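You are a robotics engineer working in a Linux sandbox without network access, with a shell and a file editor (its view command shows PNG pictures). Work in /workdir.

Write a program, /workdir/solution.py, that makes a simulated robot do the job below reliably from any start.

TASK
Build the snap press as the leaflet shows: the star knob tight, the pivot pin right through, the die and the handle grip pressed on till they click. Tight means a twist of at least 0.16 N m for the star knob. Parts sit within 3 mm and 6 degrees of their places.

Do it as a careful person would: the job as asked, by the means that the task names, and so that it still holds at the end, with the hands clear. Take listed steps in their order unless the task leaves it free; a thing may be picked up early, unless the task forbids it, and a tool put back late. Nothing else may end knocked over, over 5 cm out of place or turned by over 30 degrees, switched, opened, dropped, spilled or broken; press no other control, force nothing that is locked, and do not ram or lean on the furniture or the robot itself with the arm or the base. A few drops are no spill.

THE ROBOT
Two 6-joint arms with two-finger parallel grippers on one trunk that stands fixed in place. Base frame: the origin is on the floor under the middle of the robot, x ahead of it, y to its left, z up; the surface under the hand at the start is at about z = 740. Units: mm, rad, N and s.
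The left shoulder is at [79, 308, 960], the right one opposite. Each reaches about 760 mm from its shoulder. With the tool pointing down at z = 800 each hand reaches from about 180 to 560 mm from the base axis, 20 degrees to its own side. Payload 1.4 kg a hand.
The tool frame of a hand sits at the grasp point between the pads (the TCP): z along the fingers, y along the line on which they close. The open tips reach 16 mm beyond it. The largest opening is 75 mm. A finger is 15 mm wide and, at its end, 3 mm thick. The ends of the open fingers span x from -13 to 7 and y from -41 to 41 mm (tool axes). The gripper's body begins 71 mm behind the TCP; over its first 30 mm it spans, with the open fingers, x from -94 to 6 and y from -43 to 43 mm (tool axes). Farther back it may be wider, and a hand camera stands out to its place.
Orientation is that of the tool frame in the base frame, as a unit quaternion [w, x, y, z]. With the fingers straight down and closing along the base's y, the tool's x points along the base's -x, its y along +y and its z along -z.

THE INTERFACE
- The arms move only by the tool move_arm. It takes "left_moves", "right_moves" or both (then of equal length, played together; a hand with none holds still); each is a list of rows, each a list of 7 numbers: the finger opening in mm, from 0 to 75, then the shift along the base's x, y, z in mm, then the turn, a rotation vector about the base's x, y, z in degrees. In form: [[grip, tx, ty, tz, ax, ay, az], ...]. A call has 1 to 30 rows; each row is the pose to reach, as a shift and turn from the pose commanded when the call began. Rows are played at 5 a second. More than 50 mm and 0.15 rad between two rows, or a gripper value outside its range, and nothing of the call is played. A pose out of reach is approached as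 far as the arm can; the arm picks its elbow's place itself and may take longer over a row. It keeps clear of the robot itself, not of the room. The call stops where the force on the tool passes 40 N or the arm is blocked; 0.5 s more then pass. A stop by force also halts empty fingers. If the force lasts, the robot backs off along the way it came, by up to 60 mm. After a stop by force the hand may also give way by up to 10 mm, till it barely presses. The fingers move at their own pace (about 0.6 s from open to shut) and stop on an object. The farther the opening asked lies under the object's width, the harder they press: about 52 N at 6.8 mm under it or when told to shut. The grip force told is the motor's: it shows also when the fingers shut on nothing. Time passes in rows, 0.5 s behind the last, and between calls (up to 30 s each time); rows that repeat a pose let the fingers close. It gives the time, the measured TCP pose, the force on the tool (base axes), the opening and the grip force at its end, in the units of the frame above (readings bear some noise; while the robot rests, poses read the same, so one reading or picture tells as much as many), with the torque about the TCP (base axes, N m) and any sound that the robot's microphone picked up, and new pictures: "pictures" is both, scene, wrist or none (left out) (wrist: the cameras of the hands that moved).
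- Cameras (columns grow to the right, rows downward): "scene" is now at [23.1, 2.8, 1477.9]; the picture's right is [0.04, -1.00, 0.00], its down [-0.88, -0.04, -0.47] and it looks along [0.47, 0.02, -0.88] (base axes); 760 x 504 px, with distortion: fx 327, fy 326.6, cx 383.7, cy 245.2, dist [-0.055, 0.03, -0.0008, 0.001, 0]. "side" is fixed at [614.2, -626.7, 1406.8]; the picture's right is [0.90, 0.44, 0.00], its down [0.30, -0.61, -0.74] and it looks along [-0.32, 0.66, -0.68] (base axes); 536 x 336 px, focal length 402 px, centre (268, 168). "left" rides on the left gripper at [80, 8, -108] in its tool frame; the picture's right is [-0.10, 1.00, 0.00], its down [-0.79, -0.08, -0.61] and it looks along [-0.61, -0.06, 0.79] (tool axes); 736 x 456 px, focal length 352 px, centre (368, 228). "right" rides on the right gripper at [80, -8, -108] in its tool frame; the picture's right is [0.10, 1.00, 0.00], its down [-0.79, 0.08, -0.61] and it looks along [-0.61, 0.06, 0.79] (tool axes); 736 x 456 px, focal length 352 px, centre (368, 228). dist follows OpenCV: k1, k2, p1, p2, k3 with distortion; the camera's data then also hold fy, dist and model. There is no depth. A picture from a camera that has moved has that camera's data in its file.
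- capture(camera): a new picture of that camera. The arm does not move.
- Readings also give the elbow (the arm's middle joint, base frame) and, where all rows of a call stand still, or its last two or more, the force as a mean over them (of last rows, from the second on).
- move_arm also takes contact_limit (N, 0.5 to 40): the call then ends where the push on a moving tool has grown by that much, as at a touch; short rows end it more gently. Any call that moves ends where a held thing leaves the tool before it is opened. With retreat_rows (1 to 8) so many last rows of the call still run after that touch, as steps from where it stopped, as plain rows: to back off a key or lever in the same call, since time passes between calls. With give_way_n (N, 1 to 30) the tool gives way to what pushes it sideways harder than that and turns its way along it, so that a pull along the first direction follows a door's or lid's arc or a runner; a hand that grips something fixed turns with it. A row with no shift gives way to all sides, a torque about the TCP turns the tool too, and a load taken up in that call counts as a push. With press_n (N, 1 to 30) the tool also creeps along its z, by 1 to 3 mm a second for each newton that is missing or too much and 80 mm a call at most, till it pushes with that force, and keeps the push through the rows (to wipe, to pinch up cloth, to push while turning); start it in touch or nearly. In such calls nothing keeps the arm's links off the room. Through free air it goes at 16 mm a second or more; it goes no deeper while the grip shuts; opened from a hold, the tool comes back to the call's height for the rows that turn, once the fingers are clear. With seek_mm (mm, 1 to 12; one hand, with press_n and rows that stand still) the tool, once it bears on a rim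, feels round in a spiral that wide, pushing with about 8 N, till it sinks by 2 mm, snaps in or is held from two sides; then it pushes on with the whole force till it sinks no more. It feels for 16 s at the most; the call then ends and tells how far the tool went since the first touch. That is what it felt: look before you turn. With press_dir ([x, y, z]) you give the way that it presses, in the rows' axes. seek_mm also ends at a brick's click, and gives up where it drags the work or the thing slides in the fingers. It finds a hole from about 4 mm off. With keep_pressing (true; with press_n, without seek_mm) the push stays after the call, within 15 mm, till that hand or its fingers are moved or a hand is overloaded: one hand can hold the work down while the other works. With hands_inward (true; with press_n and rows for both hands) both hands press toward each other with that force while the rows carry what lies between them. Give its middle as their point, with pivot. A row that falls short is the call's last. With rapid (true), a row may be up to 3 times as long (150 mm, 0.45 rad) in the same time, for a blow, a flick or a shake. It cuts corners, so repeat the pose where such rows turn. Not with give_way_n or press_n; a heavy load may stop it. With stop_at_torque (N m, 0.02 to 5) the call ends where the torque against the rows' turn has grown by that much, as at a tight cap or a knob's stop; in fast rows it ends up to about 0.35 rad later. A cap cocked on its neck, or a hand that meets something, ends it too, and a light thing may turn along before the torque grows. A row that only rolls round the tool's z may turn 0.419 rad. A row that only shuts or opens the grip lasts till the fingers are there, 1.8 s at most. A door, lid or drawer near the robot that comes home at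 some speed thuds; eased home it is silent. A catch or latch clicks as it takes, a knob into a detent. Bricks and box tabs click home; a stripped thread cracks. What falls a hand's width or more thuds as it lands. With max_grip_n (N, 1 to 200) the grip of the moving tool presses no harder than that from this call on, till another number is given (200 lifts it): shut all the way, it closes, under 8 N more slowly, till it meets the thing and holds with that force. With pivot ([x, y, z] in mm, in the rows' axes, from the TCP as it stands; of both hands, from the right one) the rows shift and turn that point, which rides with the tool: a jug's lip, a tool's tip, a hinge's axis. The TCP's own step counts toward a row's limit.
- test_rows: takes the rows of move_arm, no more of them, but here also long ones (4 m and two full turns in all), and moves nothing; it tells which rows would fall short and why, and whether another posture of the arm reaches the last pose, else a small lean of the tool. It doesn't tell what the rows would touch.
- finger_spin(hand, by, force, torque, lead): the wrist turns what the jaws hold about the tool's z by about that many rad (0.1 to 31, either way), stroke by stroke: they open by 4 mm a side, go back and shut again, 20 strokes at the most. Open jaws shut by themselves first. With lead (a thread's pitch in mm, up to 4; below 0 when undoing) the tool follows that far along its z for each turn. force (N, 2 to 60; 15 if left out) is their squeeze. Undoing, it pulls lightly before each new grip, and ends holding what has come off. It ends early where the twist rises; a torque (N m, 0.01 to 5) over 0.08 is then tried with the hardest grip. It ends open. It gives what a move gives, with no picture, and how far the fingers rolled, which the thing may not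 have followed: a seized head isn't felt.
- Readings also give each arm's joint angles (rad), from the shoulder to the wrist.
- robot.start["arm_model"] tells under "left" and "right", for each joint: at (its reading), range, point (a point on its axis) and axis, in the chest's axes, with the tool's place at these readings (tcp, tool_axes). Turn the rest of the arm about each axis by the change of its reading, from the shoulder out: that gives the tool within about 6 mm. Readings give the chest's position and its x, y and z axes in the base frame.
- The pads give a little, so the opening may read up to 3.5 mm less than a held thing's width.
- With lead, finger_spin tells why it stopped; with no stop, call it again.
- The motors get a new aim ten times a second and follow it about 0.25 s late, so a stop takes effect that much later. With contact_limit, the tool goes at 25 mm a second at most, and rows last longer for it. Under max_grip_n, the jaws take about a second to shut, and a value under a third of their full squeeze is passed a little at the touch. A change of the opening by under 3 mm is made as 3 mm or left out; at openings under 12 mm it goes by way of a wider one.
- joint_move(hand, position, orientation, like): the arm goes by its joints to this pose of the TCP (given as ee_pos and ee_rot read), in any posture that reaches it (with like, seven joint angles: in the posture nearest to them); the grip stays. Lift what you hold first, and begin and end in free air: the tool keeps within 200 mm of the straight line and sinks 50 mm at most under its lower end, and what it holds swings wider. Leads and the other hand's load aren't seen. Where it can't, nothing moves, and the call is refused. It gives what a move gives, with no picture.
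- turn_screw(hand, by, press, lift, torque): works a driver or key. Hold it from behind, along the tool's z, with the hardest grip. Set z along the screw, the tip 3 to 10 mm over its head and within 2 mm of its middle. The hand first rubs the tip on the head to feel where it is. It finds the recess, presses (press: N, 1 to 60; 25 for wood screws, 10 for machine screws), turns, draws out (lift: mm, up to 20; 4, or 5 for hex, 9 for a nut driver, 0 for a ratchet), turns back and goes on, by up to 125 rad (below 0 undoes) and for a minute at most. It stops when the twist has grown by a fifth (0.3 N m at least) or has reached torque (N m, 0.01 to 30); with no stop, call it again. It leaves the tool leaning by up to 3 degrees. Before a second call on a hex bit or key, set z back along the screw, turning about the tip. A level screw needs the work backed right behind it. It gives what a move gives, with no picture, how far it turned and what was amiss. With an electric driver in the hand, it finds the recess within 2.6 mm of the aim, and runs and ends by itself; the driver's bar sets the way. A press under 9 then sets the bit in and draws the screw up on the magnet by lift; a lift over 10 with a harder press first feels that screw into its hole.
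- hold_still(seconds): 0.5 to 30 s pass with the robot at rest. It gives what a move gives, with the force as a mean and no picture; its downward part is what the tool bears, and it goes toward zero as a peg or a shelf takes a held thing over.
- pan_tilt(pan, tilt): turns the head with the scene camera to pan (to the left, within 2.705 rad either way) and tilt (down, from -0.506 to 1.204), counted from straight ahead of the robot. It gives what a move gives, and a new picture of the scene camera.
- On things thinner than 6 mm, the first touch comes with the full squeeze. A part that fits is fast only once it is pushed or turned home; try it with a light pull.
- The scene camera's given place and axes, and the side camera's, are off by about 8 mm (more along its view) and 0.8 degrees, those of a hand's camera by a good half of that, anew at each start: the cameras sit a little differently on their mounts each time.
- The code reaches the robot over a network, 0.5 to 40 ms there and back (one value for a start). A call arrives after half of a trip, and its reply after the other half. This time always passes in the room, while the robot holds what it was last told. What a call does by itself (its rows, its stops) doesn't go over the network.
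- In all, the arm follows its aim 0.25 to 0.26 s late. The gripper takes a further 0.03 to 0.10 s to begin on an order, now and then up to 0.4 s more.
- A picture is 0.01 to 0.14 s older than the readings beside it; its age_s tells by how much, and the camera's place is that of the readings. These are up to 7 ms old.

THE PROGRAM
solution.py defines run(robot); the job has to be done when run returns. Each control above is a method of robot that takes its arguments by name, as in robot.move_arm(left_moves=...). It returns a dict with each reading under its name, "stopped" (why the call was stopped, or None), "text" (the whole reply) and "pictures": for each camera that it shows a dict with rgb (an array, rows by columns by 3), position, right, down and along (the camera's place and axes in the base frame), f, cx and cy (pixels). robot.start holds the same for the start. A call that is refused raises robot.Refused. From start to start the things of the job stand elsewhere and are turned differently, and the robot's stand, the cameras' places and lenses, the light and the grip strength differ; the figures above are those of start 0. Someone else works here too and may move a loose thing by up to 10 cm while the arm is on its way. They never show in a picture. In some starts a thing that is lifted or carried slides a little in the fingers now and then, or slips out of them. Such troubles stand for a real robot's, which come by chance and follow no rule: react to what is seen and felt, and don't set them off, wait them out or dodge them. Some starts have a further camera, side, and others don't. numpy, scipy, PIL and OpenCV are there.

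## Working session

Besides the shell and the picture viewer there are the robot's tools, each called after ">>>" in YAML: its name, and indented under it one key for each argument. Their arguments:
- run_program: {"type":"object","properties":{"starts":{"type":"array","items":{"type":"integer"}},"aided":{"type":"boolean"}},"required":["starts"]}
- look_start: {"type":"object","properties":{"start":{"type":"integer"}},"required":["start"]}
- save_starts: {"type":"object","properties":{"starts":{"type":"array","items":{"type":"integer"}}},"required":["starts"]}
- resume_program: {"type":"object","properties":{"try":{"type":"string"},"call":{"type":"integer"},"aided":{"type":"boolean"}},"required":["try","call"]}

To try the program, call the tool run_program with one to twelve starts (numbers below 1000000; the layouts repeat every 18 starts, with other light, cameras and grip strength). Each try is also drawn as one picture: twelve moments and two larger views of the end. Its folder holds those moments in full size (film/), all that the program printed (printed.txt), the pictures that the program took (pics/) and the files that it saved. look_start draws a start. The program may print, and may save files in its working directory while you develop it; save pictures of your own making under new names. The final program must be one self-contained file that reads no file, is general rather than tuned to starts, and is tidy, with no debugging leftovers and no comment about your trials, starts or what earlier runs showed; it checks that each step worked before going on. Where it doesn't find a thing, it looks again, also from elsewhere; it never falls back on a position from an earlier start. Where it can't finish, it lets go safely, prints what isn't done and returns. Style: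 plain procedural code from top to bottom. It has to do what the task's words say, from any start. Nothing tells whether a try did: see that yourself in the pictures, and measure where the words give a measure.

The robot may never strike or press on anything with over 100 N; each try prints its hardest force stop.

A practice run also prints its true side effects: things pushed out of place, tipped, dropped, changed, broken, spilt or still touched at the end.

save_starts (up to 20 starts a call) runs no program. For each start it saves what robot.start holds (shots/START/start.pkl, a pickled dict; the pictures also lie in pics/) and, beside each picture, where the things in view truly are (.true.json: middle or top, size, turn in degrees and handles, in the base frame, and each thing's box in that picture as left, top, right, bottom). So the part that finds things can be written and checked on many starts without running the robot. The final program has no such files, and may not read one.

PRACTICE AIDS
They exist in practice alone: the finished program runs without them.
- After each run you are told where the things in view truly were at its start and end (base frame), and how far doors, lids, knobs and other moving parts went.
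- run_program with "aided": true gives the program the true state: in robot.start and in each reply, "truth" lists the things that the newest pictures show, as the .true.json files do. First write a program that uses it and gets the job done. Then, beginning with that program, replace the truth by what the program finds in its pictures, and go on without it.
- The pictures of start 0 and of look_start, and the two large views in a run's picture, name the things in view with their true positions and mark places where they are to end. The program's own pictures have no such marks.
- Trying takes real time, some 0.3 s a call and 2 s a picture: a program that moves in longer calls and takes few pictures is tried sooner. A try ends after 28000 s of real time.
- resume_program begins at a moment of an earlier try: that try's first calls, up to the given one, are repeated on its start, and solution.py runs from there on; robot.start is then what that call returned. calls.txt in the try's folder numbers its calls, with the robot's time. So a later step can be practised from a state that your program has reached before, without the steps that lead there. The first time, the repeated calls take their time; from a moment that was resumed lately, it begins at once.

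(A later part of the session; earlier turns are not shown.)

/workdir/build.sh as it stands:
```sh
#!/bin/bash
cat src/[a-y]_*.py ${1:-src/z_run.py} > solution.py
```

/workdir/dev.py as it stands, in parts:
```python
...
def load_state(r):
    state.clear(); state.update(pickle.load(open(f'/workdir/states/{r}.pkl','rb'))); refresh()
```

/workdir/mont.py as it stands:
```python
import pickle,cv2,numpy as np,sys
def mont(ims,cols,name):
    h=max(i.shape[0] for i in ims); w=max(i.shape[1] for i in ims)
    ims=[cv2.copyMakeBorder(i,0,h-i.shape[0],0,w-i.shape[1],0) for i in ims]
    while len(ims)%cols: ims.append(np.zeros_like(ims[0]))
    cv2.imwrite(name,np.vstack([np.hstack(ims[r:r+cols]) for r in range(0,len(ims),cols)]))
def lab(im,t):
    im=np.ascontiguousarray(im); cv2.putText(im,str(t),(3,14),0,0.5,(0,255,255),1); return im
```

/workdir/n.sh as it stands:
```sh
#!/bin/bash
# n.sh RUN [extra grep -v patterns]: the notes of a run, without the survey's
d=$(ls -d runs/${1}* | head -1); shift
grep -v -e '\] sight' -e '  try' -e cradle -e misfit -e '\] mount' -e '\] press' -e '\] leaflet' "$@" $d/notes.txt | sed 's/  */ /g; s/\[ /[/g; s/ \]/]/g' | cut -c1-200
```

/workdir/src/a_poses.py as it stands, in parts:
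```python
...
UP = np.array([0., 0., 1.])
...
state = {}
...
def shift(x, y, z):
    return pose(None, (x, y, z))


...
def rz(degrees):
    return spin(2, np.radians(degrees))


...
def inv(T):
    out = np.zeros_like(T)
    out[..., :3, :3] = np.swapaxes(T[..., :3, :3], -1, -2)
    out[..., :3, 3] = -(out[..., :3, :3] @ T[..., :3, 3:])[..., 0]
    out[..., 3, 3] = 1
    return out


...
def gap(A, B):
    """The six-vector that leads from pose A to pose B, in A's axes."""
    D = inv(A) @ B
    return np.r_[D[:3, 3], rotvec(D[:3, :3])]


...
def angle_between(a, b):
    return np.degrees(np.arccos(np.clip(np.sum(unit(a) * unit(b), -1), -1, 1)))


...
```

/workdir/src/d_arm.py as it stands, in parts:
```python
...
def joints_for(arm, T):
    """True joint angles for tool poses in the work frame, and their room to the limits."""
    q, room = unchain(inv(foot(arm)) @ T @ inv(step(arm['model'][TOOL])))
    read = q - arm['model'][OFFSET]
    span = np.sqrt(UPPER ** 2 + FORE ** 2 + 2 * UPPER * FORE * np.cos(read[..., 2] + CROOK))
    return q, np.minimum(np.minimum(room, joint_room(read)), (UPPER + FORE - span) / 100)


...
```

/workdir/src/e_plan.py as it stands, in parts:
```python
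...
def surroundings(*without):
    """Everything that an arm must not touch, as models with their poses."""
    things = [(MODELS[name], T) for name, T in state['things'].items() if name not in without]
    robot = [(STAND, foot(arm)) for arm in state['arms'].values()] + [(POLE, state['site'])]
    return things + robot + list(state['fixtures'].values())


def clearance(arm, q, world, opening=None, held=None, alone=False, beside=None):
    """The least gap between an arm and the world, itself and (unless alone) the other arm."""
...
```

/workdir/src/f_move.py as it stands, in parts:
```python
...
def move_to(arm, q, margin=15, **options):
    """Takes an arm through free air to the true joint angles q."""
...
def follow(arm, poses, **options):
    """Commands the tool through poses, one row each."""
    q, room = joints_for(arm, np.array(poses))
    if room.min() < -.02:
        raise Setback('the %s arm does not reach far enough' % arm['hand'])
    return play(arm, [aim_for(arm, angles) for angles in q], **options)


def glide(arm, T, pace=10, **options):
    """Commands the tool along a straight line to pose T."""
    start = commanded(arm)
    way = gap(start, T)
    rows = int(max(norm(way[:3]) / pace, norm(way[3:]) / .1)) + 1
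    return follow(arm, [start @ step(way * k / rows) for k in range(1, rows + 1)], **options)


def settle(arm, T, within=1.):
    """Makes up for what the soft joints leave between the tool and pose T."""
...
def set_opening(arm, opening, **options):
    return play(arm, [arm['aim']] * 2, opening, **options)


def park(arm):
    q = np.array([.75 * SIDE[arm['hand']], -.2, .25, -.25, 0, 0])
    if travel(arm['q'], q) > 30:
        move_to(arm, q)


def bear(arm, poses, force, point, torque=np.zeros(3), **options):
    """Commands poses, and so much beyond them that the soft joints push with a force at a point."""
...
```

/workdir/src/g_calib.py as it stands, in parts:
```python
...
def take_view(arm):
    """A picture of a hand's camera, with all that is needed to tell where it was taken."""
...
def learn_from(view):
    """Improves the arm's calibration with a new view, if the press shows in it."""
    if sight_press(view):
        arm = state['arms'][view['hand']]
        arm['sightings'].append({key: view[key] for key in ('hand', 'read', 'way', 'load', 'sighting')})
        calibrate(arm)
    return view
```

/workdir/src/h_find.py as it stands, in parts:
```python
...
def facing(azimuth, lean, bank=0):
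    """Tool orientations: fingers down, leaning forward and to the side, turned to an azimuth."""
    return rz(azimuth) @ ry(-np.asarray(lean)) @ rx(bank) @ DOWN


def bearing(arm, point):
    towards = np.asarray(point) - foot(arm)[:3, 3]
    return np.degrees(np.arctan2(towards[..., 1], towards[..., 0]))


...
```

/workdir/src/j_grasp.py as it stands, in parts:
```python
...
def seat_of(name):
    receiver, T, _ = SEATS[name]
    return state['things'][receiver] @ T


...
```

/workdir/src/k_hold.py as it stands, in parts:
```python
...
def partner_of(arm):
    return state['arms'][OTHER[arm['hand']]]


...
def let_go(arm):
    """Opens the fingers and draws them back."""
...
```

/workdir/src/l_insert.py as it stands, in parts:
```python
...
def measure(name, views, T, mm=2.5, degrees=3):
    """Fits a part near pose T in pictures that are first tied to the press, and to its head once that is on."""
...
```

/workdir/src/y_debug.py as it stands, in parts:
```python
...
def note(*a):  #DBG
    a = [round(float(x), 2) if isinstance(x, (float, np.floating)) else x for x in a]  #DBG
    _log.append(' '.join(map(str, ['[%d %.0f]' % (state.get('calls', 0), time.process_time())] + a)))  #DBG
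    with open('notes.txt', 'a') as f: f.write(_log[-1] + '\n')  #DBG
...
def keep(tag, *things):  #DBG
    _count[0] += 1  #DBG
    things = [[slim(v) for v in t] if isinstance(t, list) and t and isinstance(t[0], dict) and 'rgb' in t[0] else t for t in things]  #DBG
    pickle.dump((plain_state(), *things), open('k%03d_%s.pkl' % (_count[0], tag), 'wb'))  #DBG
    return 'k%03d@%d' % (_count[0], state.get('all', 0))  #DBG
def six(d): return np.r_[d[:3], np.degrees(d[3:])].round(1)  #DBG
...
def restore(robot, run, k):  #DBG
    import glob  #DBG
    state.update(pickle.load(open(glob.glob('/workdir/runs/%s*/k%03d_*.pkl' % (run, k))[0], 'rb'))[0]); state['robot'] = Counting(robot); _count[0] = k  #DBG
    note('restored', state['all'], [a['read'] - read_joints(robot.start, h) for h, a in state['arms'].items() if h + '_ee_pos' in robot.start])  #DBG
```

```bash
cd /workdir; cat > t20.py <<'E'
from dev import *
import sys
# reach for knob strokes per layout
for r in [0,1,2,3,4,5,6,7,8,9,10,11,12,13,15,16]:
    load_state(r)
    state['things']['head']=seat_of('head'); state['things']['die']=seat_of('die'); state['things']['knob']=seat_of('knob')
    out=[]
    for h,arm in state['arms'].items():
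        best=[]
        for lean in (0,10,20,30,40,50,60):
            a=np.arange(-180,181,10)+bearing(arm,seat_of('knob')[:3,3])
            T=seat_of('knob')@shift(0,0,20)@facing(a,lean)@shift(2,0,-5)
            q,room=joints_for(arm,T)
            ok=(room>.08)&(clearance(arm,q,surroundings('knob'),45,alone=True)>3)
            run=best_=0
            for o in ok:
                run=run+1 if o else 0; best_=max(best_,run)
            best.append(max(best_-1,0)*10)
        out.append((h,best))
    print(r,(-state['site'][:3,3])[:2].round(),out)
E
python3 t20.py
```

```text
0 [446. -51.] [('left', [0, 0, 0, 30, 20, 20, 20]), ('right', [100, 100, 200, 120, 120, 120, 120])]
1 [446.  -3.] [('left', [0, 0, 120, 60, 40, 50, 40]), ('right', [50, 100, 180, 130, 120, 120, 120])]
2 [482. 109.] [('left', [10, 130, 160, 60, 50, 60, 60]), ('right', [0, 0, 0, 100, 100, 110, 120])]
3 [484.  -4.] [('left', [0, 0, 0, 20, 20, 30, 30]), ('right', [30, 100, 180, 120, 120, 120, 120])]
4 [487.  -2.] [('left', [0, 0, 0, 20, 30, 30, 40]), ('right', [30, 100, 180, 120, 120, 120, 120])]
5 [531.  92.] [('left', [0, 0, 40, 40, 40, 50, 50]), ('right', [0, 0, 0, 0, 80, 90, 110])]
6 [479. 156.] [('left', [40, 160, 180, 70, 60, 60, 60]), ('right', [0, 0, 0, 60, 100, 110, 110])]
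7 [492.  41.] [('left', [0, 0, 100, 50, 40, 40, 40]), ('right', [10, 50, 160, 120, 120, 130, 120])]
8 [523.  93.] [('left', [0, 0, 60, 40, 50, 50, 50]), ('right', [0, 0, 0, 20, 80, 100, 110])]
9 [529.  48.] [('left', [0, 0, 0, 0, 20, 40, 40]), ('right', [0, 0, 0, 80, 90, 100, 100])]
10 [469. 153.] [('left', [50, 160, 190, 70, 60, 60, 60]), ('right', [0, 0, 0, 60, 100, 110, 110])]
11 [440.  -7.] [('left', [0, 0, 120, 60, 30, 40, 40]), ('right', [40, 100, 180, 130, 120, 120, 120])]
12 [500.  44.] [('left', [0, 0, 80, 40, 40, 40, 40]), ('right', [0, 0, 100, 110, 110, 110, 110])]
13 [481.  50.] [('left', [0, 0, 100, 50, 40, 40, 40]), ('right', [0, 0, 130, 110, 110, 110, 120])]
15 [596.  44.] [('left', [0, 0, 0, 0, 0, 30, 40]), ('right', [0, 0, 0, 0, 80, 90, 100])]
16 [480.  46.] [('left', [0, 0, 60, 40, 40, 40, 50]), ('right', [0, 0, 110, 110, 110, 110, 110])]
```

```bash
cd /workdir; cat > src/m_knob.py <<'E'


# ------------------------------------------------------------------ screwing the knob down

def plan_strokes():
    """The arm, the grasp and the span of azimuths with which the knob on its stud is turned best."""
    seat, world, options = seat_of('knob'), surroundings('knob'), []
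    for arm in state['arms'].values():
        azimuths = bearing(arm, seat[:3, 3]) + np.arange(150, -151, -5)
        for lean in range(10, 56, 5):
            G = shift(0, 0, 16) @ facing(0, lean) @ shift(3, 0, -3)
            q, room = joints_for(arm, np.array([seat @ shift(0, 0, z) @ rz(azimuths) @ G for z in (0, 9)]))
            room = np.minimum(room.min(0), clearance(arm, q[0], world, 48, alone=True) / 15)
            for stroke in (60, 120):
                least = np.lib.stride_tricks.sliding_window_view(room, stroke // 5 + 3).min(1)
                options.append((min(least.max(), .25) * stroke ** .5 * (1 - lean / 200), arm, G, azimuths[least.argmax() + 1], stroke))
    return max(options, key=lambda option: option[0])[1:]
E
cat > body.py <<'E'

def yaw_of(T):
    return math.degrees(math.atan2(T[1, 0] - T[0, 1], T[0, 0] + T[1, 1]))

def run(robot):
    restore(robot, '018', 22)
    arm = state['arms']['right']
    park(partner_of(arm))
    seat = seat_of('knob')
    G0 = inv(arm['held']['T'])
    a0 = yaw_of(state['things']['knob'])
    def report(tag, G, a):
        P = arm['T'] @ inv(G)
        m = gap(seat @ rz(a), P)
        note(tag, round(a), six(m), 'F', arm['force'], 'M', arm['moment'], 'w', arm['width'])
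    h = 7.4
    for a in a0 - np.arange(0, 41, 10):
        bear(arm, [seat @ shift(0, 0, h - 3) @ rz(a) @ G0], -2 * UP, seat[:3, 3])
        report('first', G0, a)
    let_go(arm)
    T = measure('knob', [take_view(arm)], state['things']['knob'], 1, 5)['T']
    state['things']['knob'] = T
    arm, G, first, stroke = plan_strokes()
    note('strokes', arm['hand'], first, stroke, angle_between(-UP, G[:3, 2]), yaw_of(T))
    move_to(arm, joints_for(arm, seat @ shift(0, 0, h) @ rz(first) @ G @ shift(0, 0, -45))[0])
    T = measure('knob', [learn_from(take_view(arm))], T, 1, 5)['T']
    a = first - (first - yaw_of(T) + 30) % 60 + 30
    a = a - 60 * (a > first + 5)
    set_opening(arm, 44, max_grip_n=10)
    glide(arm, seat @ shift(0, 0, h) @ rz(a) @ G)
    for n in range(8):
        settle(arm, seat @ shift(0, 0, h) @ rz(a) @ G)
        report('open', G, a)
        set_opening(arm, 0)
        report('shut', G, a)
        for b in np.arange(a - 20, first - stroke - 1, -20):
            reply = bear(arm, [seat @ shift(0, 0, h - 2) @ rz(c) @ G for c in np.linspace(b + 20, b, 5)[1:]], -2 * UP, seat[:3, 3])
            report('  turn', G, b)
        h = gap(seat, arm['T'] @ inv(G))[2]
        glide(arm, arm['T'])
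        set_opening(arm, 44)
        a = b + 60 * ((first + 5 - b) // 60)
        follow(arm, [seat @ shift(0, 0, h) @ rz(c) @ G for c in np.linspace(b, a, int((a - b) / 6) + 1)])
        state['things']['knob'] = measure('knob', [take_view(arm)], seat @ shift(0, 0, h) @ rz(b), 1, 5)['T']
    keep('end')
E
./build.sh body.py
```

```text
(no output)
```

>>> resume_program:
  try: "018_start22"
  call: 251

```text
start 22: the program ran to its end; ended at 432 s after 102 calls; force stops 0; side effects: none; picture: runs/019_start22/film.png
truly, at the start (base frame, mm): press head middle [572.0, -143.0, 792.0], turned -99.0 degrees; return spring middle [303.0, 2.0, 759.0], turned -112.0 degrees; press ram middle [519.0, 298.0, 794.0], turned -19.0 degrees; press lever middle [430.0, -237.0, 769.0], turned 71.0 degrees; pivot pin middle [350.0, -280.0, 767.0], turned -90.0 degrees; lower die middle [362.0, 314.0, 761.0], turned -107.0 degrees; star knob middle [381.0, -223.0, 760.0], turned -46.0 degrees; handle grip middle [435.0, 220.0, 766.0], turned 177.0 degrees; snap press work board middle [435.0, 0.0, 759.0], turned -90.0 degrees; snap press base middle [485.0, 3.0, 814.0], turned -90.0 degrees
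truly, at the end (base frame, mm): press head middle [485.0, -10.0, 877.0], turned -90.0 degrees; return spring middle [303.0, 2.0, 759.0], turned -112.0 degrees; press ram middle [519.0, 298.0, 794.0], turned -19.0 degrees; press lever middle [430.0, -237.0, 769.0], turned 74.0 degrees; pivot pin middle [350.0, -280.0, 767.0], turned -90.0 degrees; lower die middle [485.0, 40.0, 779.0], turned -147.0 degrees; star knob middle [485.0, -60.0, 881.0], turned -65.0 degrees; handle grip middle [435.0, 220.0, 766.0], turned 177.0 degrees; snap press base middle [485.0, 3.0, 814.0], turned -90.0 degrees; snap press work board middle [435.0, 0.0, 759.0], turned -90.0 degrees; snap press leaflet middle [760.0, -74.0, 873.0], turned -87.0 degrees; coiled strap middle [360.0, 581.0, 749.0], turned 90.0 degrees; folded orange pouch middle [460.0, 565.0, 749.0], turned -96.0 degrees; pink mailer right inner wall middle [410.0, 707.0, 741.0], turned to 0.0 degrees (shut 90.0, open 0.0); pink mailer right wall top middle [410.0, 740.0, 741.0], turned to 0.0 degrees (shut 90.0, open 0.0); pink mailer right front ear middle [324.0, 783.0, 741.0], turned to -0.0 degrees (shut 90.0, open 0.0)
truly, parts that move: pink mailer right inner wall turns from 90 (shut) to 0 (open) degrees: 0 at the start, 0 to 0 on the way, 0 at the end; pink mailer right wall top turns from 90 (shut) to 0 (open) degrees: 0 at the start, 0 to 0 on the way, 0 at the end; pink mailer right front ear turns from 90 (shut) to 0 (open) degrees: -0 at the start, -0 to -0 on the way, -0 at the end
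```

```bash
cd /workdir; ./n.sh 019 -e anchor | head -120
```

```text
[188 0] restored 251 [array([-0., -0., -0., -0., -0., 0.]), array([-0., 0., 0., 0., -0., 0.])]
[190 1] first 59 [-0.2 0.2 7.2 -0. 0. 0.] F [1.2 1.1 4.9] M [0.05 0.03 0.05] w 31.3
[191 1] first 49 [-0.6 -0.8 7.1 0.3 -0.2 0.] F [5.1 2. 4.4] M [-0.02 0.12 0.01] w 31.0
[192 1] first 39 [-0.5 -1.2 6.5 0.3 -0. 0.1] F [-1.8 -1. 4.5] M [-0.05 0.22 -0.03] w 31.0
[193 1] first 29 [-0.4 -1. 6.4 0.4 -0. 0.1] F [-3.5 -2.9 1.7] M [-0.04 0.12 0.08] w 31.0
[194 1] first 19 [0.3 -2.2 7.1 0.3 0. 0.] F [2.7 1. 3.] M [0.04 -0.1 0.07] w 31.0
[197 1] measure knob k023@261 0.57 [101] [0.59] by [-1. 1.4 0.3 0.2 1. -1.1] seat [-0.5 -0.7 7.8 0.6 1. -0.]
[197 1] strokes right 15.34 60 10.0 18.38
[198 1] measure knob k024@263 0.53 [101] [0.55] by [0.4 -0.3 0.4 -1.9 -1.8 -2.1] seat [-0.1 -1.1 8.3 -1.3 -0.7 0.]
[201 1] open 16 [-0.2 -0.2 8.3 -0.1 0. 0.1] F [2.6 2.1 1.4] M [0.01 0.08 -0.01] w 43.0
[202 1] shut 16 [-1.4 0.4 4.2 0.1 0.6 0.2] F [-2.4 -1.1 0.] M [0.11 -0.07 0.] w 32.2
[203 1] turn -4 [-1.6 0.9 4. -0.2 0.3 0.7] F [4.5 1.6 2.7] M [0.1 -0.01 0.06] w 32.2
[204 1] turn -24 [-1.3 -0. 3.4 -0.3 0.2 0.8] F [-6.5 -3.4 -0.3] M [0.14 -0.09 0.07] w 32.2
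[205 1] turn -44 [-2. -0.1 2.8 -0.2 -0. 0.7] F [-6.6 -4.3 -0.6] M [0.04 0.02 0.05] w 32.2
[208 1] measure knob k025@274 0.14 [128] [0.15] by [-2.3 0.5 1.9 3.2 7.9 2.1] seat [-2.3 0.5 4.7 3.4 7.9 -0.]
[210 1] open 16 [0.3 -0.5 2.3 0.2 0. 0.] F [0.1 0.5 -0.2] M [0.04 0.02 0.02] w 44.2
[211 1] shut 16 [0.7 0. 3.8 0.2 -0.1 0.1] F [0.5 0.2 0.2] M [-0. -0.02 -0.02] w 32.8
[212 1] turn -4 [0.3 0.4 2.2 -0.4 -0.3 0.6] F [-7. -4.2 -0.3] M [0.13 -0.04 0.14] w 32.5
[213 1] turn -24 [-1.4 1.3 2.3 -0.1 -0.3 0.8] F [0.8 1.7 2.8] M [0.03 0.03 0.1] w 32.3
[214 1] turn -44 [0.1 -0.2 1.2 -0. -0.4 0.8] F [-6.7 -3.6 0.6] M [-0.06 -0.07 0.05] w 31.2
[217 1] measure knob k026@284 0.2 [109] [0.21] by [-1.1 -0.9 -1.5 -0.5 1.8 8.4] seat [-1.2 -0.8 -0.3 -0.4 1.9 -0.]
[222 1] open 16 [1.6 1.2 4.4 0.1 -0.4 0.2] F [-1.7 -0.8 0.5] M [-0.01 -0.02 0.] w 44.2
[223 1] shut 16 [1. 0. 3.1 -0.2 -0.4 0.1] F [-0.1 0.3 -0.3] M [-0.1 -0.05 0.01] w 33.2
[224 1] turn -4 [0.5 0.5 2. -0.3 -0.6 0.9] F [-1.8 -0.9 1.5] M [-0.08 -0.02 0.06] w 33.1
[225 2] turn -24 [0.4 0.6 1.9 -0.1 -0.6 0.9] F [-1.5 -1.6 1.1] M [0.03 0.04 0.06] w 33.1
[226 2] turn -44 [0.4 0.1 2.4 0. -0.5 0.4] F [0.9 -0.8 3.2] M [-0.11 0.03 0.07] w 33.1
[229 2] measure knob k027@297 0.19 [125] [0.2] by [0.4 0.5 0.5 9.2 -1.7 -0.6] seat [0.4 0.5 3. 9.2 -1.6 -0.]
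[230 2] open 16 [0.5 -0.5 2. 0. -0.1 0.] F [1.5 0.7 0.6] M [-0.02 0.03 0.] w 44.2
[231 2] shut 16 [1.3 0. 5.3 -0.3 -0.5 0.2] F [2.4 0.4 2.2] M [-0.04 0.05 0.01] w 33.4
[232 2] turn -4 [0.3 0.9 4.8 -0.3 -0.5 0.8] F [2.8 1.6 4.] M [0.04 -0.02 0.05] w 33.4
[233 2] turn -24 [0.7 0.5 4.9 -0.1 -0.6 0.6] F [6.3 3.3 4.4] M [-0.15 0.07 0.06] w 33.4
[234 2] turn -44 [0. 0.2 4.1 0.2 -0.4 0.8] F [2. 1.4 4.7] M [-0.04 0.12 0.11] w 33.4
[237 2] measure knob k028@306 0.49 [123] [0.51] by [0.4 -0.5 2.3 -0.6 0.5 5.3] seat [0.3 -0.6 6.4 -0.6 0.5 -0.]
[242 2] open 16 [-0.2 0.5 3.4 -0. 0. 0.2] F [8.2 5. 0.2] M [-0.02 0.06 0.03] w 44.4
[243 2] shut 16 [-0.4 -0.1 5.7 -0.1 -0.3 0.3] F [-0.9 -1.4 -0.6] M [0.13 -0.06 0.01] w 31.3
[244 2] turn -4 [-1. 1.2 5.2 -0.1 -0.1 1.] F [-4.1 -2.1 2.3] M [0.02 -0.02 0.02] w 31.3
[245 2] turn -24 [-2.3 1.4 4.7 -0.1 -0.5 0.8] F [-2.4 -2. 3.5] M [0.01 0.11 0.09] w 31.2
[246 2] turn -44 [-1.3 0.4 4.9 0.2 -0.2 0.7] F [-4.4 -3.2 2.5] M [0.04 -0.03 0.07] w 31.2
[249 2] measure knob k029@319 0.51 [124] [0.52] by [0.3 -0.7 1.8 -0.5 0.5 6.2] seat [0.2 -0.7 6.6 -0.5 0.6 -0.]
[252 2] open 16 [0.1 -0.2 5.4 0. -0.1 0.1] F [2. 1.5 0.6] M [-0.01 -0.01 0.] w 44.2
[253 2] shut 16 [0.9 0.2 6.7 -0.1 -0.3 0.1] F [3. 1.3 0.8] M [0.07 0.13 0.] w 33.1
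[254 2] turn -4 [-0.4 1.6 5.3 -0.2 -0.4 0.9] F [-2. -2.5 3.3] M [-0.09 0.02 0.08] w 33.1
[255 2] turn -24 [-0. 0.8 5.7 -0.2 -0.7 0.9] F [-1.8 -1.9 1.8] M [0.02 -0.07 0.02] w 33.1
[256 2] turn -44 [0.1 -0.1 5.3 -0. -0.4 0.8] F [-6.6 -4.4 0.1] M [-0.02 -0.08 0.05] w 33.1
[259 2] measure knob k030@330 0.53 [123] [0.55] by [0.2 -0.7 1.3 -0.5 0.3 6.5] seat [0.2 -0.7 6.6 -0.5 0.3 -0.]
[264 2] open 16 [0.4 1.1 7.5 0.2 -0.2 0.3] F [1. 1.3 0.8] M [0. 0.01 -0.01] w 44.2
[265 2] shut 16 [0.1 -0.2 6.7 -0. 0. 0.1] F [6.1 2.5 2.] M [-0.1 0.08 0.01] w 33.5
[266 2] turn -4 [-0.5 0.4 6.3 -0. -0.1 0.7] F [6.4 3.9 4.] M [-0.17 0.11 0.05] w 33.5
[267 2] turn -24 [-1.4 0.8 6. -0.2 -0.7 0.9] F [6. 2.1 3.3] M [-0.01 0.07 0.09] w 33.5
[268 2] turn -44 [-1.5 0.1 5.3 0. -0.4 0.7] F [-4.2 -2.7 1.1] M [-0.11 0.03 0.04] w 33.5
[271 2] measure knob k031@343 0.5 [127] [0.52] by [0. -0.8 1.2 -0.5 0.6 6.2] seat [-0. -0.8 6.6 -0.5 0.6 0.]
[273 2] open 16 [0.5 0.6 5.8 0.1 -0.1 -0.1] F [2.6 0.9 0.5] M [-0.05 -0.01 -0.01] w 44.5
[274 2] shut 16 [-0.4 -0.1 6.8 -0.2 -0.1 0.4] F [-0.9 0.6 0.2] M [-0.03 0.01 -0.02] w 31.3
[275 2] turn -4 [-1. 0.9 5.9 -0.4 -0.3 0.9] F [0.7 1.6 5.] M [0.02 0.05 0.03] w 31.3
[276 2] turn -24 [-1.1 0.5 5.8 -0.2 -0.3 0.5] F [-2.3 -2.6 1.7] M [0.04 -0.11 0.09] w 31.3
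[277 2] turn -44 [-1.6 0.7 6.3 0. -0.3 0.7] F [2.4 1.3 4.2] M [0.04 -0.14 0.09] w 31.2
[280 2] measure knob k032@353 0.53 [124] [0.55] by [-0.1 -1. 0.5 -0.8 0.6 6.2] seat [-0.2 -1. 6.8 -0.8 0.7 0.]
```

```bash
cd /workdir; python3 vk.py 019 23,24,25,26,27,28,30,32 knob >/dev/null
```

```text
(no output)
```

View /workdir/v/a.png

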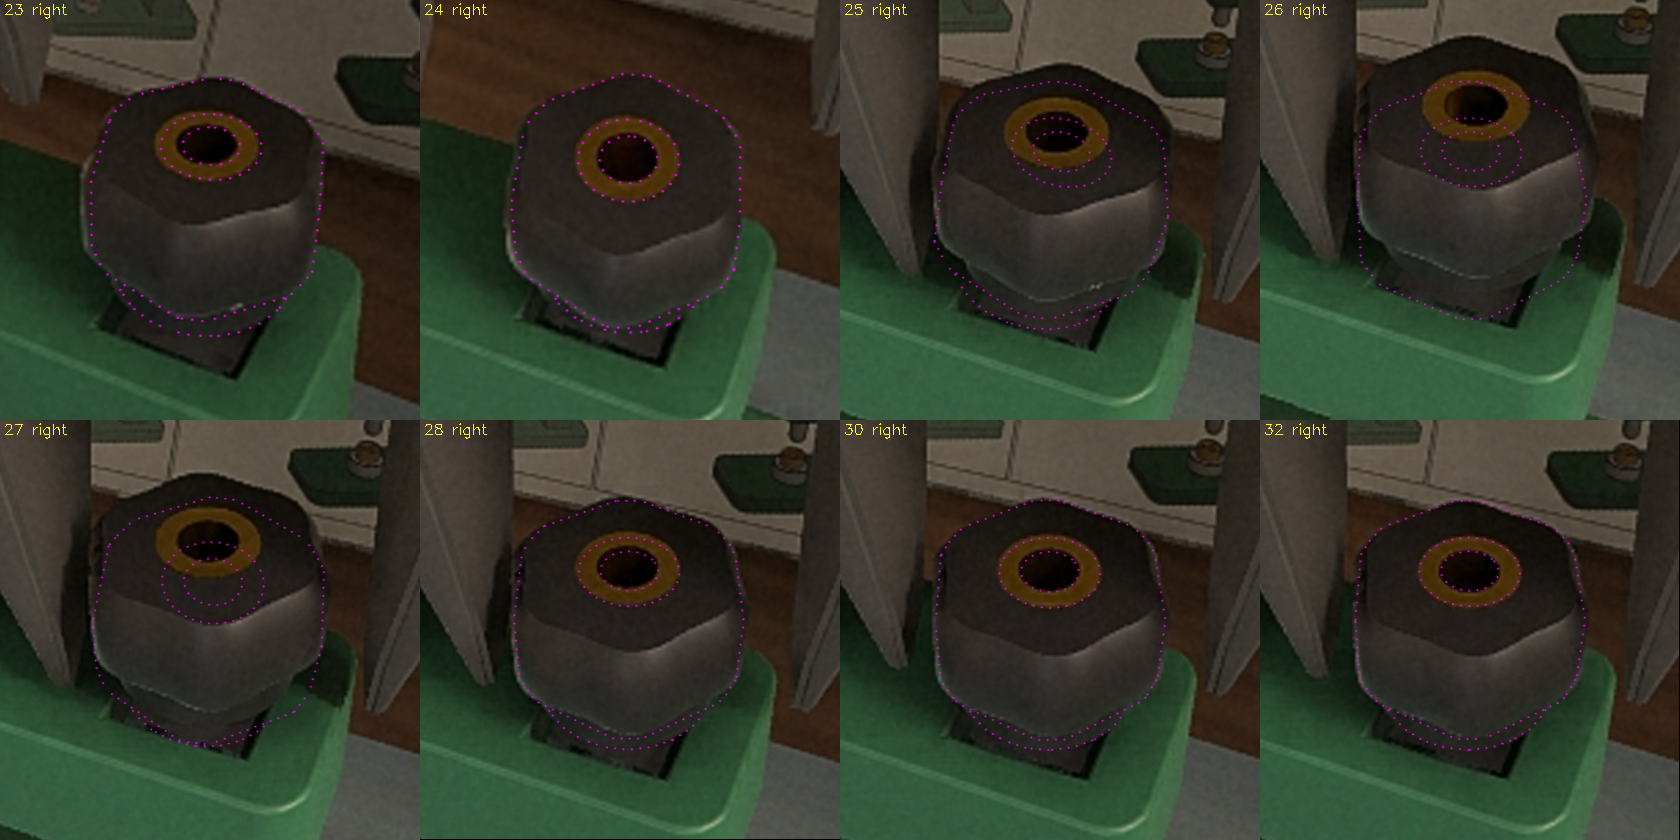

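```bash
cd /workdir; cat > body.py <<'E'

def yaw_of(T):
    return math.degrees(math.atan2(T[1, 0] - T[0, 1], T[0, 0] + T[1, 1]))

def run(robot):
    restore(robot, '019', 33)
    arm = state['arms']['right']
    seat = seat_of('knob')
    def report(tag, G, a):
        P = arm['T'] @ inv(G)
        m = gap(seat @ rz(a), P)
        note(tag, round(a), six(m), 'Mz', arm['moment'][2], 'w', arm['width'])
        return np.degrees(m[5]), arm['moment'][2]
    arm, G, first, stroke = plan_strokes()
    a, h, hard = 20, 5.5, 0
    for n in range(50):
        def at(c): return seat @ shift(0, 0, h) @ rz(c) @ G
        follow(arm, [at(a)] * 2)
        set_opening(arm, 0)
        for b in (a - 30, a - 60):
            follow(arm, [at(c) for c in np.linspace(b + 30, b, 7)[1:]])
            lag, M = report('  turn %d' % n, G, b)
            hard += lag > 1.8
        glide(arm, arm['T'])
        set_opening(arm, 44)
        follow(arm, [at(c) for c in np.linspace(b, a, 10)])
        h = max(h - 1.25 / 6, 0)
        if n % 4 == 3 or hard:
            T = measure('knob', [take_view(arm)], seat @ shift(0, 0, h) @ rz(b), 2, 5)['T']
            note('yaw', yaw_of(T))
        if hard >= 3: break
    keep('end')
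E
./build.sh body.py; tail -1 runs/019*/calls.txt
```

```text
353 431.7 s capture
```

>>> resume_program:
  try: "019_start22"
  call: 353

```text
start 22: the program ran to its end; ended at 791 s after 241 calls; force stops 0; side effects: none; picture: runs/020_start22/film.png
truly, at the start (base frame, mm): press head middle [572.0, -143.0, 792.0], turned -99.0 degrees; return spring middle [303.0, 2.0, 759.0], turned -112.0 degrees; press ram middle [519.0, 298.0, 794.0], turned -19.0 degrees; press lever middle [430.0, -237.0, 769.0], turned 71.0 degrees; pivot pin middle [350.0, -280.0, 767.0], turned -90.0 degrees; lower die middle [362.0, 314.0, 761.0], turned -107.0 degrees; star knob middle [381.0, -223.0, 760.0], turned -46.0 degrees; handle grip middle [435.0, 220.0, 766.0], turned 177.0 degrees; snap press work board middle [435.0, 0.0, 759.0], turned -90.0 degrees; snap press base middle [485.0, 3.0, 814.0], turned -90.0 degrees
truly, at the end (base frame, mm): press head middle [485.0, -10.0, 877.0], turned -90.0 degrees; return spring middle [303.0, 2.0, 759.0], turned -112.0 degrees; press ram middle [519.0, 299.0, 794.0], turned -19.0 degrees; press lever middle [430.0, -237.0, 769.0], turned 74.0 degrees; pivot pin middle [350.0, -280.0, 767.0], turned -90.0 degrees; lower die middle [485.0, 41.0, 779.0], turned -147.0 degrees; star knob middle [485.0, -59.0, 875.0], turned -4.0 degrees; handle grip middle [435.0, 220.0, 766.0], turned 177.0 degrees; snap press base middle [485.0, 3.0, 814.0], turned -90.0 degrees; snap press work board middle [435.0, 0.0, 759.0], turned -90.0 degrees; snap press leaflet middle [760.0, -74.0, 873.0], turned -87.0 degrees; coiled strap middle [360.0, 581.0, 749.0], turned 90.0 degrees; folded orange pouch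 middle [460.0, 565.0, 749.0], turned -96.0 degrees; pink mailer right inner wall middle [410.0, 707.0, 741.0], turned to 0.0 degrees (shut 90.0, open 0.0); pink mailer right wall top middle [410.0, 740.0, 741.0], turned to 0.0 degrees (shut 90.0, open 0.0)
truly, parts that move: pink mailer right inner wall turns from 90 (shut) to 0 (open) degrees: 0 at the start, 0 to 0 on the way, 0 at the end; pink mailer right wall top turns from 90 (shut) to 0 (open) degrees: 0 at the start, 0 to 0 on the way, 0 at the end; pink mailer right front ear turns from 90 (shut) to 0 (open) degrees: -0 at the start, -0 to -0 on the way, -0 at the end
```

```bash
cd /workdir; ./n.sh 020 -e anchor | cut -c1-130 | awk 'NR<8 || /measure|yaw|TEXT/ || NR>62'
```

```text
[280 0] restored 353 [array([-0., -0., 0., 0., -0., 0.]), array([0., 0., 0., -0., 0., -0.])]
[283 1] turn 0 -10 [-1.5 1.1 6. -0.4 0.1 0.5] Mz 0.06 w 33.5
[284 1] turn 0 -40 [-1.9 0.6 5.8 -0.2 -0.1 0.8] Mz 0.1 w 33.5
[290 1] turn 1 -10 [-1.4 0.9 5.6 -0.3 -0. 0.7] Mz 0.03 w 33.2
[291 1] turn 1 -40 [-1.5 0.2 5.2 -0.1 -0.4 0.9] Mz 0.02 w 33.2
[297 1] turn 2 -10 [-1. 0.6 4. -0.2 -0. 0.6] Mz 0.09 w 31.2
[298 1] turn 2 -40 [-1.5 0.3 4.3 -0.3 -0. 0.9] Mz 0.03 w 31.2
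[308 1] measure knob k034@382 0.51 [124] [0.53] by [-0.2 -1.2 1.6 -0.7 0.4 6.8] seat [-0.4 -1.2 6.3 -0.6 0.4 -0.]
[308 1] yaw -33.18
[336 1] measure knob k035@411 0.51 [124] [0.53] by [-0.3 -1.3 1.7 -0.8 0.5 8.7] seat [-0.5 -1.3 5.6 -0.8 0.5 0.]
[336 1] yaw -31.35
[364 1] measure knob k036@440 0.51 [126] [0.53] by [-0.3 -1.7 2. -0.7 0.6 10.] seat [-0.6 -1.7 5. -0.7 0.7 0.]
[364 1] yaw -29.96
[392 2] measure knob k037@469 0.45 [126] [0.46] by [-0.1 -1.9 2.1 -0.8 -0.4 6.1] seat [-0.3 -1.9 4.3 -0.8 -0.3 0.]
[392 2] yaw -33.91
[420 2] measure knob k038@498 0.44 [127] [0.45] by [-0.3 -1.9 2.5 -0.2 -0.3 2.6] seat [-0.4 -1.8 3.8 -0.2 -0.2 0.]
[420 2] yaw -37.39
[448 2] measure knob k039@527 0.48 [126] [0.5] by [-0.4 -1.8 2.8 0.5 -0.2 2.6] seat [-0.5 -1.8 3.3 0.4 -0.2 -0.]
[448 2] yaw -37.38
[452 2] turn 24 -40 [-0.5 0.4 1.3 -0.4 -0.4 0.6] Mz 0.06 w 32.9
[458 2] turn 25 -10 [-0.6 0.9 1.3 -0.4 -0.1 0.5] Mz 0.02 w 31.3
[459 2] turn 25 -40 [-1.1 0.6 1.5 -0.3 -0.6 0.8] Mz 0.05 w 31.2
[465 2] turn 26 -10 [-0.5 2. 3.1 -0.3 -0.3 1.] Mz 0.05 w 33.1
[466 2] turn 26 -40 [-1.6 1. 3.1 -0.2 -0.4 0.5] Mz -0.02 w 33.1
[472 2] turn 27 -10 [0.3 1.9 1.9 -0.4 -0.5 0.7] Mz 0.07 w 33.4
[473 2] turn 27 -40 [-0.5 0.6 1.4 -0.4 -0.7 1.3] Mz 0.24 w 33.4
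[476 2] measure knob k040@556 0.48 [126] [0.5] by [-0.4 -1.2 1.7 0.2 0.5 -3.7] seat [-0.4 -1.3 1.7 0.1 0.5 -0.]
[476 2] yaw -43.75
[479 3] turn 28 -10 [-0.2 0.8 1.1 -0.6 -0.3 0.5] Mz 0.06 w 31.8
[480 3] turn 28 -40 [-1.1 0.7 0.6 -0.4 -0.5 0.8] Mz 0.05 w 31.8
[486 3] turn 29 -10 [-0.4 1.7 1.4 -0.4 -0.4 1.1] Mz 0.06 w 31.2
[487 3] turn 29 -40 [-4.3 0.3 1.8 -0.5 0.1 1.7] Mz 0.24 w 33.4
[493 3] turn 30 -10 [-7.8 0. 0.3 -0.8 1.3 1.5] Mz 0.18 w 33.4
[494 3] turn 30 -40 [-7.7 -0.3 0.7 -0.7 0.6 2.1] Mz 0.2 w 33.2
[497 3] measure knob k041@578 0.54 [127] [0.56] by [0. -1.3 1.3 -0.5 -0.3 6.6] seat [-0.1 -1.3 1.3 -0.5 -0.3 -0.]
[497 3] yaw -33.37
[500 3] turn 31 -10 [-1.4 1.8 0.5 -0.5 -0.1 1.1] Mz 0.16 w 33.5
[501 3] turn 31 -40 [-1.7 0.1 0. -0.5 -0.2 2.1] Mz 0.21 w 33.0
[504 3] measure knob k042@586 0.51 [127] [0.53] by [-0. -1.7 1.7 0. -0.9 6.] seat [-0.2 -1.7 1.7 -0. -0.9 -0.]
[504 3] yaw -33.98
[507 3] turn 32 -10 [-4.8 0.9 2.2 -0.5 0.5 1.6] Mz 0.12 w 33.6
[508 3] turn 32 -40 [-4.6 0.1 1.4 -0.5 0.3 2.4] Mz 0.27 w 32.8
[511 3] measure knob k043@594 0.55 [126] [0.57] by [0. -1.5 1.8 -0.1 -0.6 5.6] seat [-0.1 -1.5 1.8 -0.2 -0.6 0.]
[511 3] yaw -34.4
```

```bash
cd /workdir; cat > body.py <<'E'

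def yaw_of(T):
    return math.degrees(math.atan2(T[1, 0] - T[0, 1], T[0, 0] + T[1, 1]))

def run(robot):
    restore(robot, '020', 44)
    arm = state['arms']['right']
    seat = seat_of('knob')
    def report(tag, G, a):
        P = arm['T'] @ inv(G)
        m = gap(seat @ rz(a), P)
        note(tag, round(a), six(m), 'M', arm['moment'], 'F', arm['force'], 'w', arm['width'])
        return np.degrees(m[5]), arm['moment'][2]
    arm, G, first, stroke = plan_strokes()
    a, h = -34, 0
    def at(c): return seat @ shift(0, 0, h) @ rz(c) @ G
    glide(arm, at(a + 10))
    follow(arm, [at(a)] * 2)
    set_opening(arm, 0, max_grip_n=200)
    report('shut', G, a)
    for b in a - np.arange(1, 40, 1.5):
        follow(arm, [at(b)] * 2)
        lag, M = report('  turn', G, b)
        T = measure('knob', [take_view(arm)], seat @ rz(b + lag), 2, 5)['T']
        note('yaw', yaw_of(T))
        if M > 1.2: break
    keep('end')
E
./build.sh body.py; tail -1 runs/020*/calls.txt
```

```text
594 790.6 s capture
```

>>> resume_program:
  try: "020_start22"
  call: 594

```text
start 22: the program ran to its end; ended at 821 s after 55 calls; force stops 0; side effects: press knob is still touched; picture: runs/021_start22/film.png
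truly, at the start (base frame, mm): press head middle [572.0, -143.0, 792.0], turned -99.0 degrees; return spring middle [303.0, 2.0, 759.0], turned -112.0 degrees; press ram middle [519.0, 298.0, 794.0], turned -19.0 degrees; press lever middle [430.0, -237.0, 769.0], turned 71.0 degrees; pivot pin middle [350.0, -280.0, 767.0], turned -90.0 degrees; lower die middle [362.0, 314.0, 761.0], turned -107.0 degrees; star knob middle [381.0, -223.0, 760.0], turned -46.0 degrees; handle grip middle [435.0, 220.0, 766.0], turned 177.0 degrees; snap press work board middle [435.0, 0.0, 759.0], turned -90.0 degrees; snap press base middle [485.0, 3.0, 814.0], turned -90.0 degrees
truly, at the end (base frame, mm): press head middle [485.0, -10.0, 877.0], turned -91.0 degrees; return spring middle [303.0, 3.0, 759.0], turned -112.0 degrees; press ram middle [519.0, 299.0, 794.0], turned -19.0 degrees; press lever middle [430.0, -236.0, 769.0], turned 73.0 degrees; pivot pin middle [350.0, -279.0, 767.0], turned -90.0 degrees; lower die middle [485.0, 41.0, 779.0], turned -148.0 degrees; star knob middle [484.0, -59.0, 875.0], turned -21.0 degrees; handle grip middle [435.0, 221.0, 766.0], turned 177.0 degrees; snap press base middle [485.0, 4.0, 814.0], turned -91.0 degrees; snap press work board middle [435.0, 1.0, 759.0], turned -90.0 degrees; snap press leaflet middle [760.0, -74.0, 873.0], turned -87.0 degrees; coiled strap middle [360.0, 581.0, 749.0], turned 90.0 degrees; folded orange pouch middle [460.0, 565.0, 749.0], turned -96.0 degrees; pink mailer right inner wall middle [410.0, 707.0, 741.0], turned to 0.0 degrees (shut 90.0, open 0.0); pink mailer right wall top middle [410.0, 740.0, 741.0], turned to 0.0 degrees (shut 90.0, open 0.0)
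truly, parts that move: pink mailer right inner wall turns from 90 (shut) to 0 (open) degrees: 0 at the start, 0 to 0 on the way, 0 at the end; pink mailer right wall top turns from 90 (shut) to 0 (open) degrees: 0 at the start, 0 to 0 on the way, 0 at the end; pink mailer right front ear turns from 90 (shut) to 0 (open) degrees: -0 at the start, -0 to -0 on the way, -0 at the end
```

```bash
cd /workdir; ./n.sh 021 -e anchor -e measure | cut -c1-140 | paste - - | cut -c1-170
```

```text
[511 1] restored 594 [array([0., 0., 0., 0., 0., 0.]), array([-0., 0., 0., 0., -0., 0.])]	[514 1] shut -34 [-3. 0.8 1.6 -0.4 -0.1 0.4] M [-0.28 0.32 0.06] F [3.7 1.8 2.4]
[515 1] turn -35 [-2.4 0.7 1.9 -0.5 -0. 1.2] M [0.37 -0.53 0.11] F [-0.2 0.1 1.] w 31.7	[515 1] yaw -34.29
[516 1] turn -36 [-2.6 0.5 1.6 -0.4 -0.1 2.5] M [-0.24 0.47 0.31] F [3.8 0.9 1.4] w 31.7	[516 1] yaw -34.24
[517 1] turn -38 [-2.5 0.2 1.7 -0.4 -0.2 3.6] M [-0.25 0.42 0.45] F [3.1 2.2 0.9] w 31.7	[517 1] yaw -34.56
[518 1] turn -40 [-2.7 0.1 1.6 -0.4 -0.2 4.] M [-0.2 0.47 0.55] F [3.3 0.4 1.6] w 31.7	[518 1] yaw -35.41
[519 1] turn -41 [-2.7 0.1 1.6 -0.4 -0. 4.3] M [0.29 -0.38 0.62] F [-2.2 -2.8 -0.7] w 31.6	[519 1] yaw -36.45
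[520 1] turn -42 [-2.5 0.3 1.8 -0.4 -0.2 4.5] M [0.22 -0.16 0.64] F [1.7 0.1 0.5] w 31.7	[520 1] yaw -37.89
[521 1] turn -44 [-2.4 0.2 1.9 -0.4 -0.3 5.] M [-0.18 0.39 0.69] F [3.1 1.1 0.8] w 31.7	[521 1] yaw -38.64
[522 1] turn -46 [-2.6 -0.3 1.7 -0.5 -0.2 5.2] M [0.24 -0.22 0.72] F [-2.2 -2.6 0.8] w 31.7	[522 1] yaw -40.07
[523 1] turn -47 [-2.7 -0.3 1.6 -0.4 -0.1 5.5] M [-0.07 0.21 0.82] F [-3.2 -3.8 -0.4] w 31.7	[523 1] yaw -41.42
[524 1] turn -48 [-2.5 0. 1.8 -0.4 -0.3 5.8] M [-0.07 0.35 0.86] F [4.2 1.5 2.3] w 31.7	[524 1] yaw -42.55
[525 1] turn -50 [-2.4 -0.5 1.9 -0.6 -0.3 5.9] M [0.43 -0.51 0.88] F [-2.4 -3.1 0.] w 31.7	[525 1] yaw -43.53
[526 1] turn -52 [-2.6 -0.6 1.6 -0.6 -0.3 6.3] M [-0.13 0.34 0.93] F [-0.7 -2.4 -0.9] w 31.7	[526 2] yaw -44.88
[527 2] turn -53 [-2.8 -0.8 1.9 -0.8 -0.2 6.1] M [0.44 -0.62 0.95] F [-3.5 -3.3 0.8] w 31.8	[527 2] yaw -46.55
[528 2] turn -54 [-2.3 -0.4 2. -0.6 -0.4 6.7] M [-0.04 0.28 1.] F [3.5 -0.3 1.3] w 31.8	[528 2] yaw -47.63
[529 2] turn -56 [-2.5 -0.6 1.6 -0.6 -0.4 6.4] M [0.42 -0.49 1.] F [-1.3 -2. 0.5] w 32.0	[529 2] yaw -47.84
[530 2] turn -58 [-2.5 -1.4 0.9 -0.6 -0.5 6.1] M [0.24 -0.36 0.97] F [-3.6 -4.3 0.] w 32.2	[530 2] yaw -49.15
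[531 2] turn -59 [-2.3 -1.4 1. -0.6 -0.6 6.3] M [0.31 -0.52 0.95] F [-7.3 -4.9 0.3] w 32.3	[531 2] yaw -49.95
[532 2] turn -60 [-2.9 -0.9 1.4 -0.5 -0.5 6.4] M [-0.13 0.16 0.89] F [1.6 -0.2 0.1] w 32.4	[532 2] yaw -50.22
[533 2] turn -62 [-3.1 -1.2 1.3 -0.4 -0.4 6.1] M [-0.07 0.2 0.94] F [1. -0.9 0.6] w 32.5	[533 2] yaw -51.92
[534 2] turn -64 [-2.9 -1.6 1.1 -0.4 -0.6 6.] M [-0.16 0.25 0.89] F [1.1 -0. 0.8] w 32.6	[534 2] yaw -53.38
[535 2] turn -65 [-3. -1. 1.6 -0.2 -0.5 5.9] M [-0.18 0.26 0.86] F [6.6 3.6 2.2] w 32.8	[535 2] yaw -54.33
[536 2] turn -66 [-2.9 -1.6 1.4 -0.3 -0.5 6.] M [-0.03 0.05 0.91] F [-0.2 -0.4 0.4] w 32.8	[536 2] yaw -53.98
[537 2] turn -68 [-2.8 -1.3 1.6 -0.1 -0.6 6.2] M [-0.14 0.25 0.99] F [5.9 2.4 1.3] w 32.8	[537 2] yaw -55.07
[538 2] turn -70 [-2.3 -1. 1.6 0. -0.8 6.7] M [-0.39 0.46 0.98] F [4.5 2.3 0.7] w 32.9	[538 2] yaw -57.08
[539 2] turn -71 [-2.8 -1.4 2.1 -0.1 -0.7 5.4] M [-0.27 -0.03 0.77] F [5. 3.3 -0.6] w 33.0	[539 2] yaw -57.62
[540 2] turn -72 [-3.3 -1.5 1.6 -0.2 -0.6 4.2] M [0.04 -0.18 0.59] F [-2.9 -0.7 -0.8] w 33.0	[540 2] yaw -58.42
```

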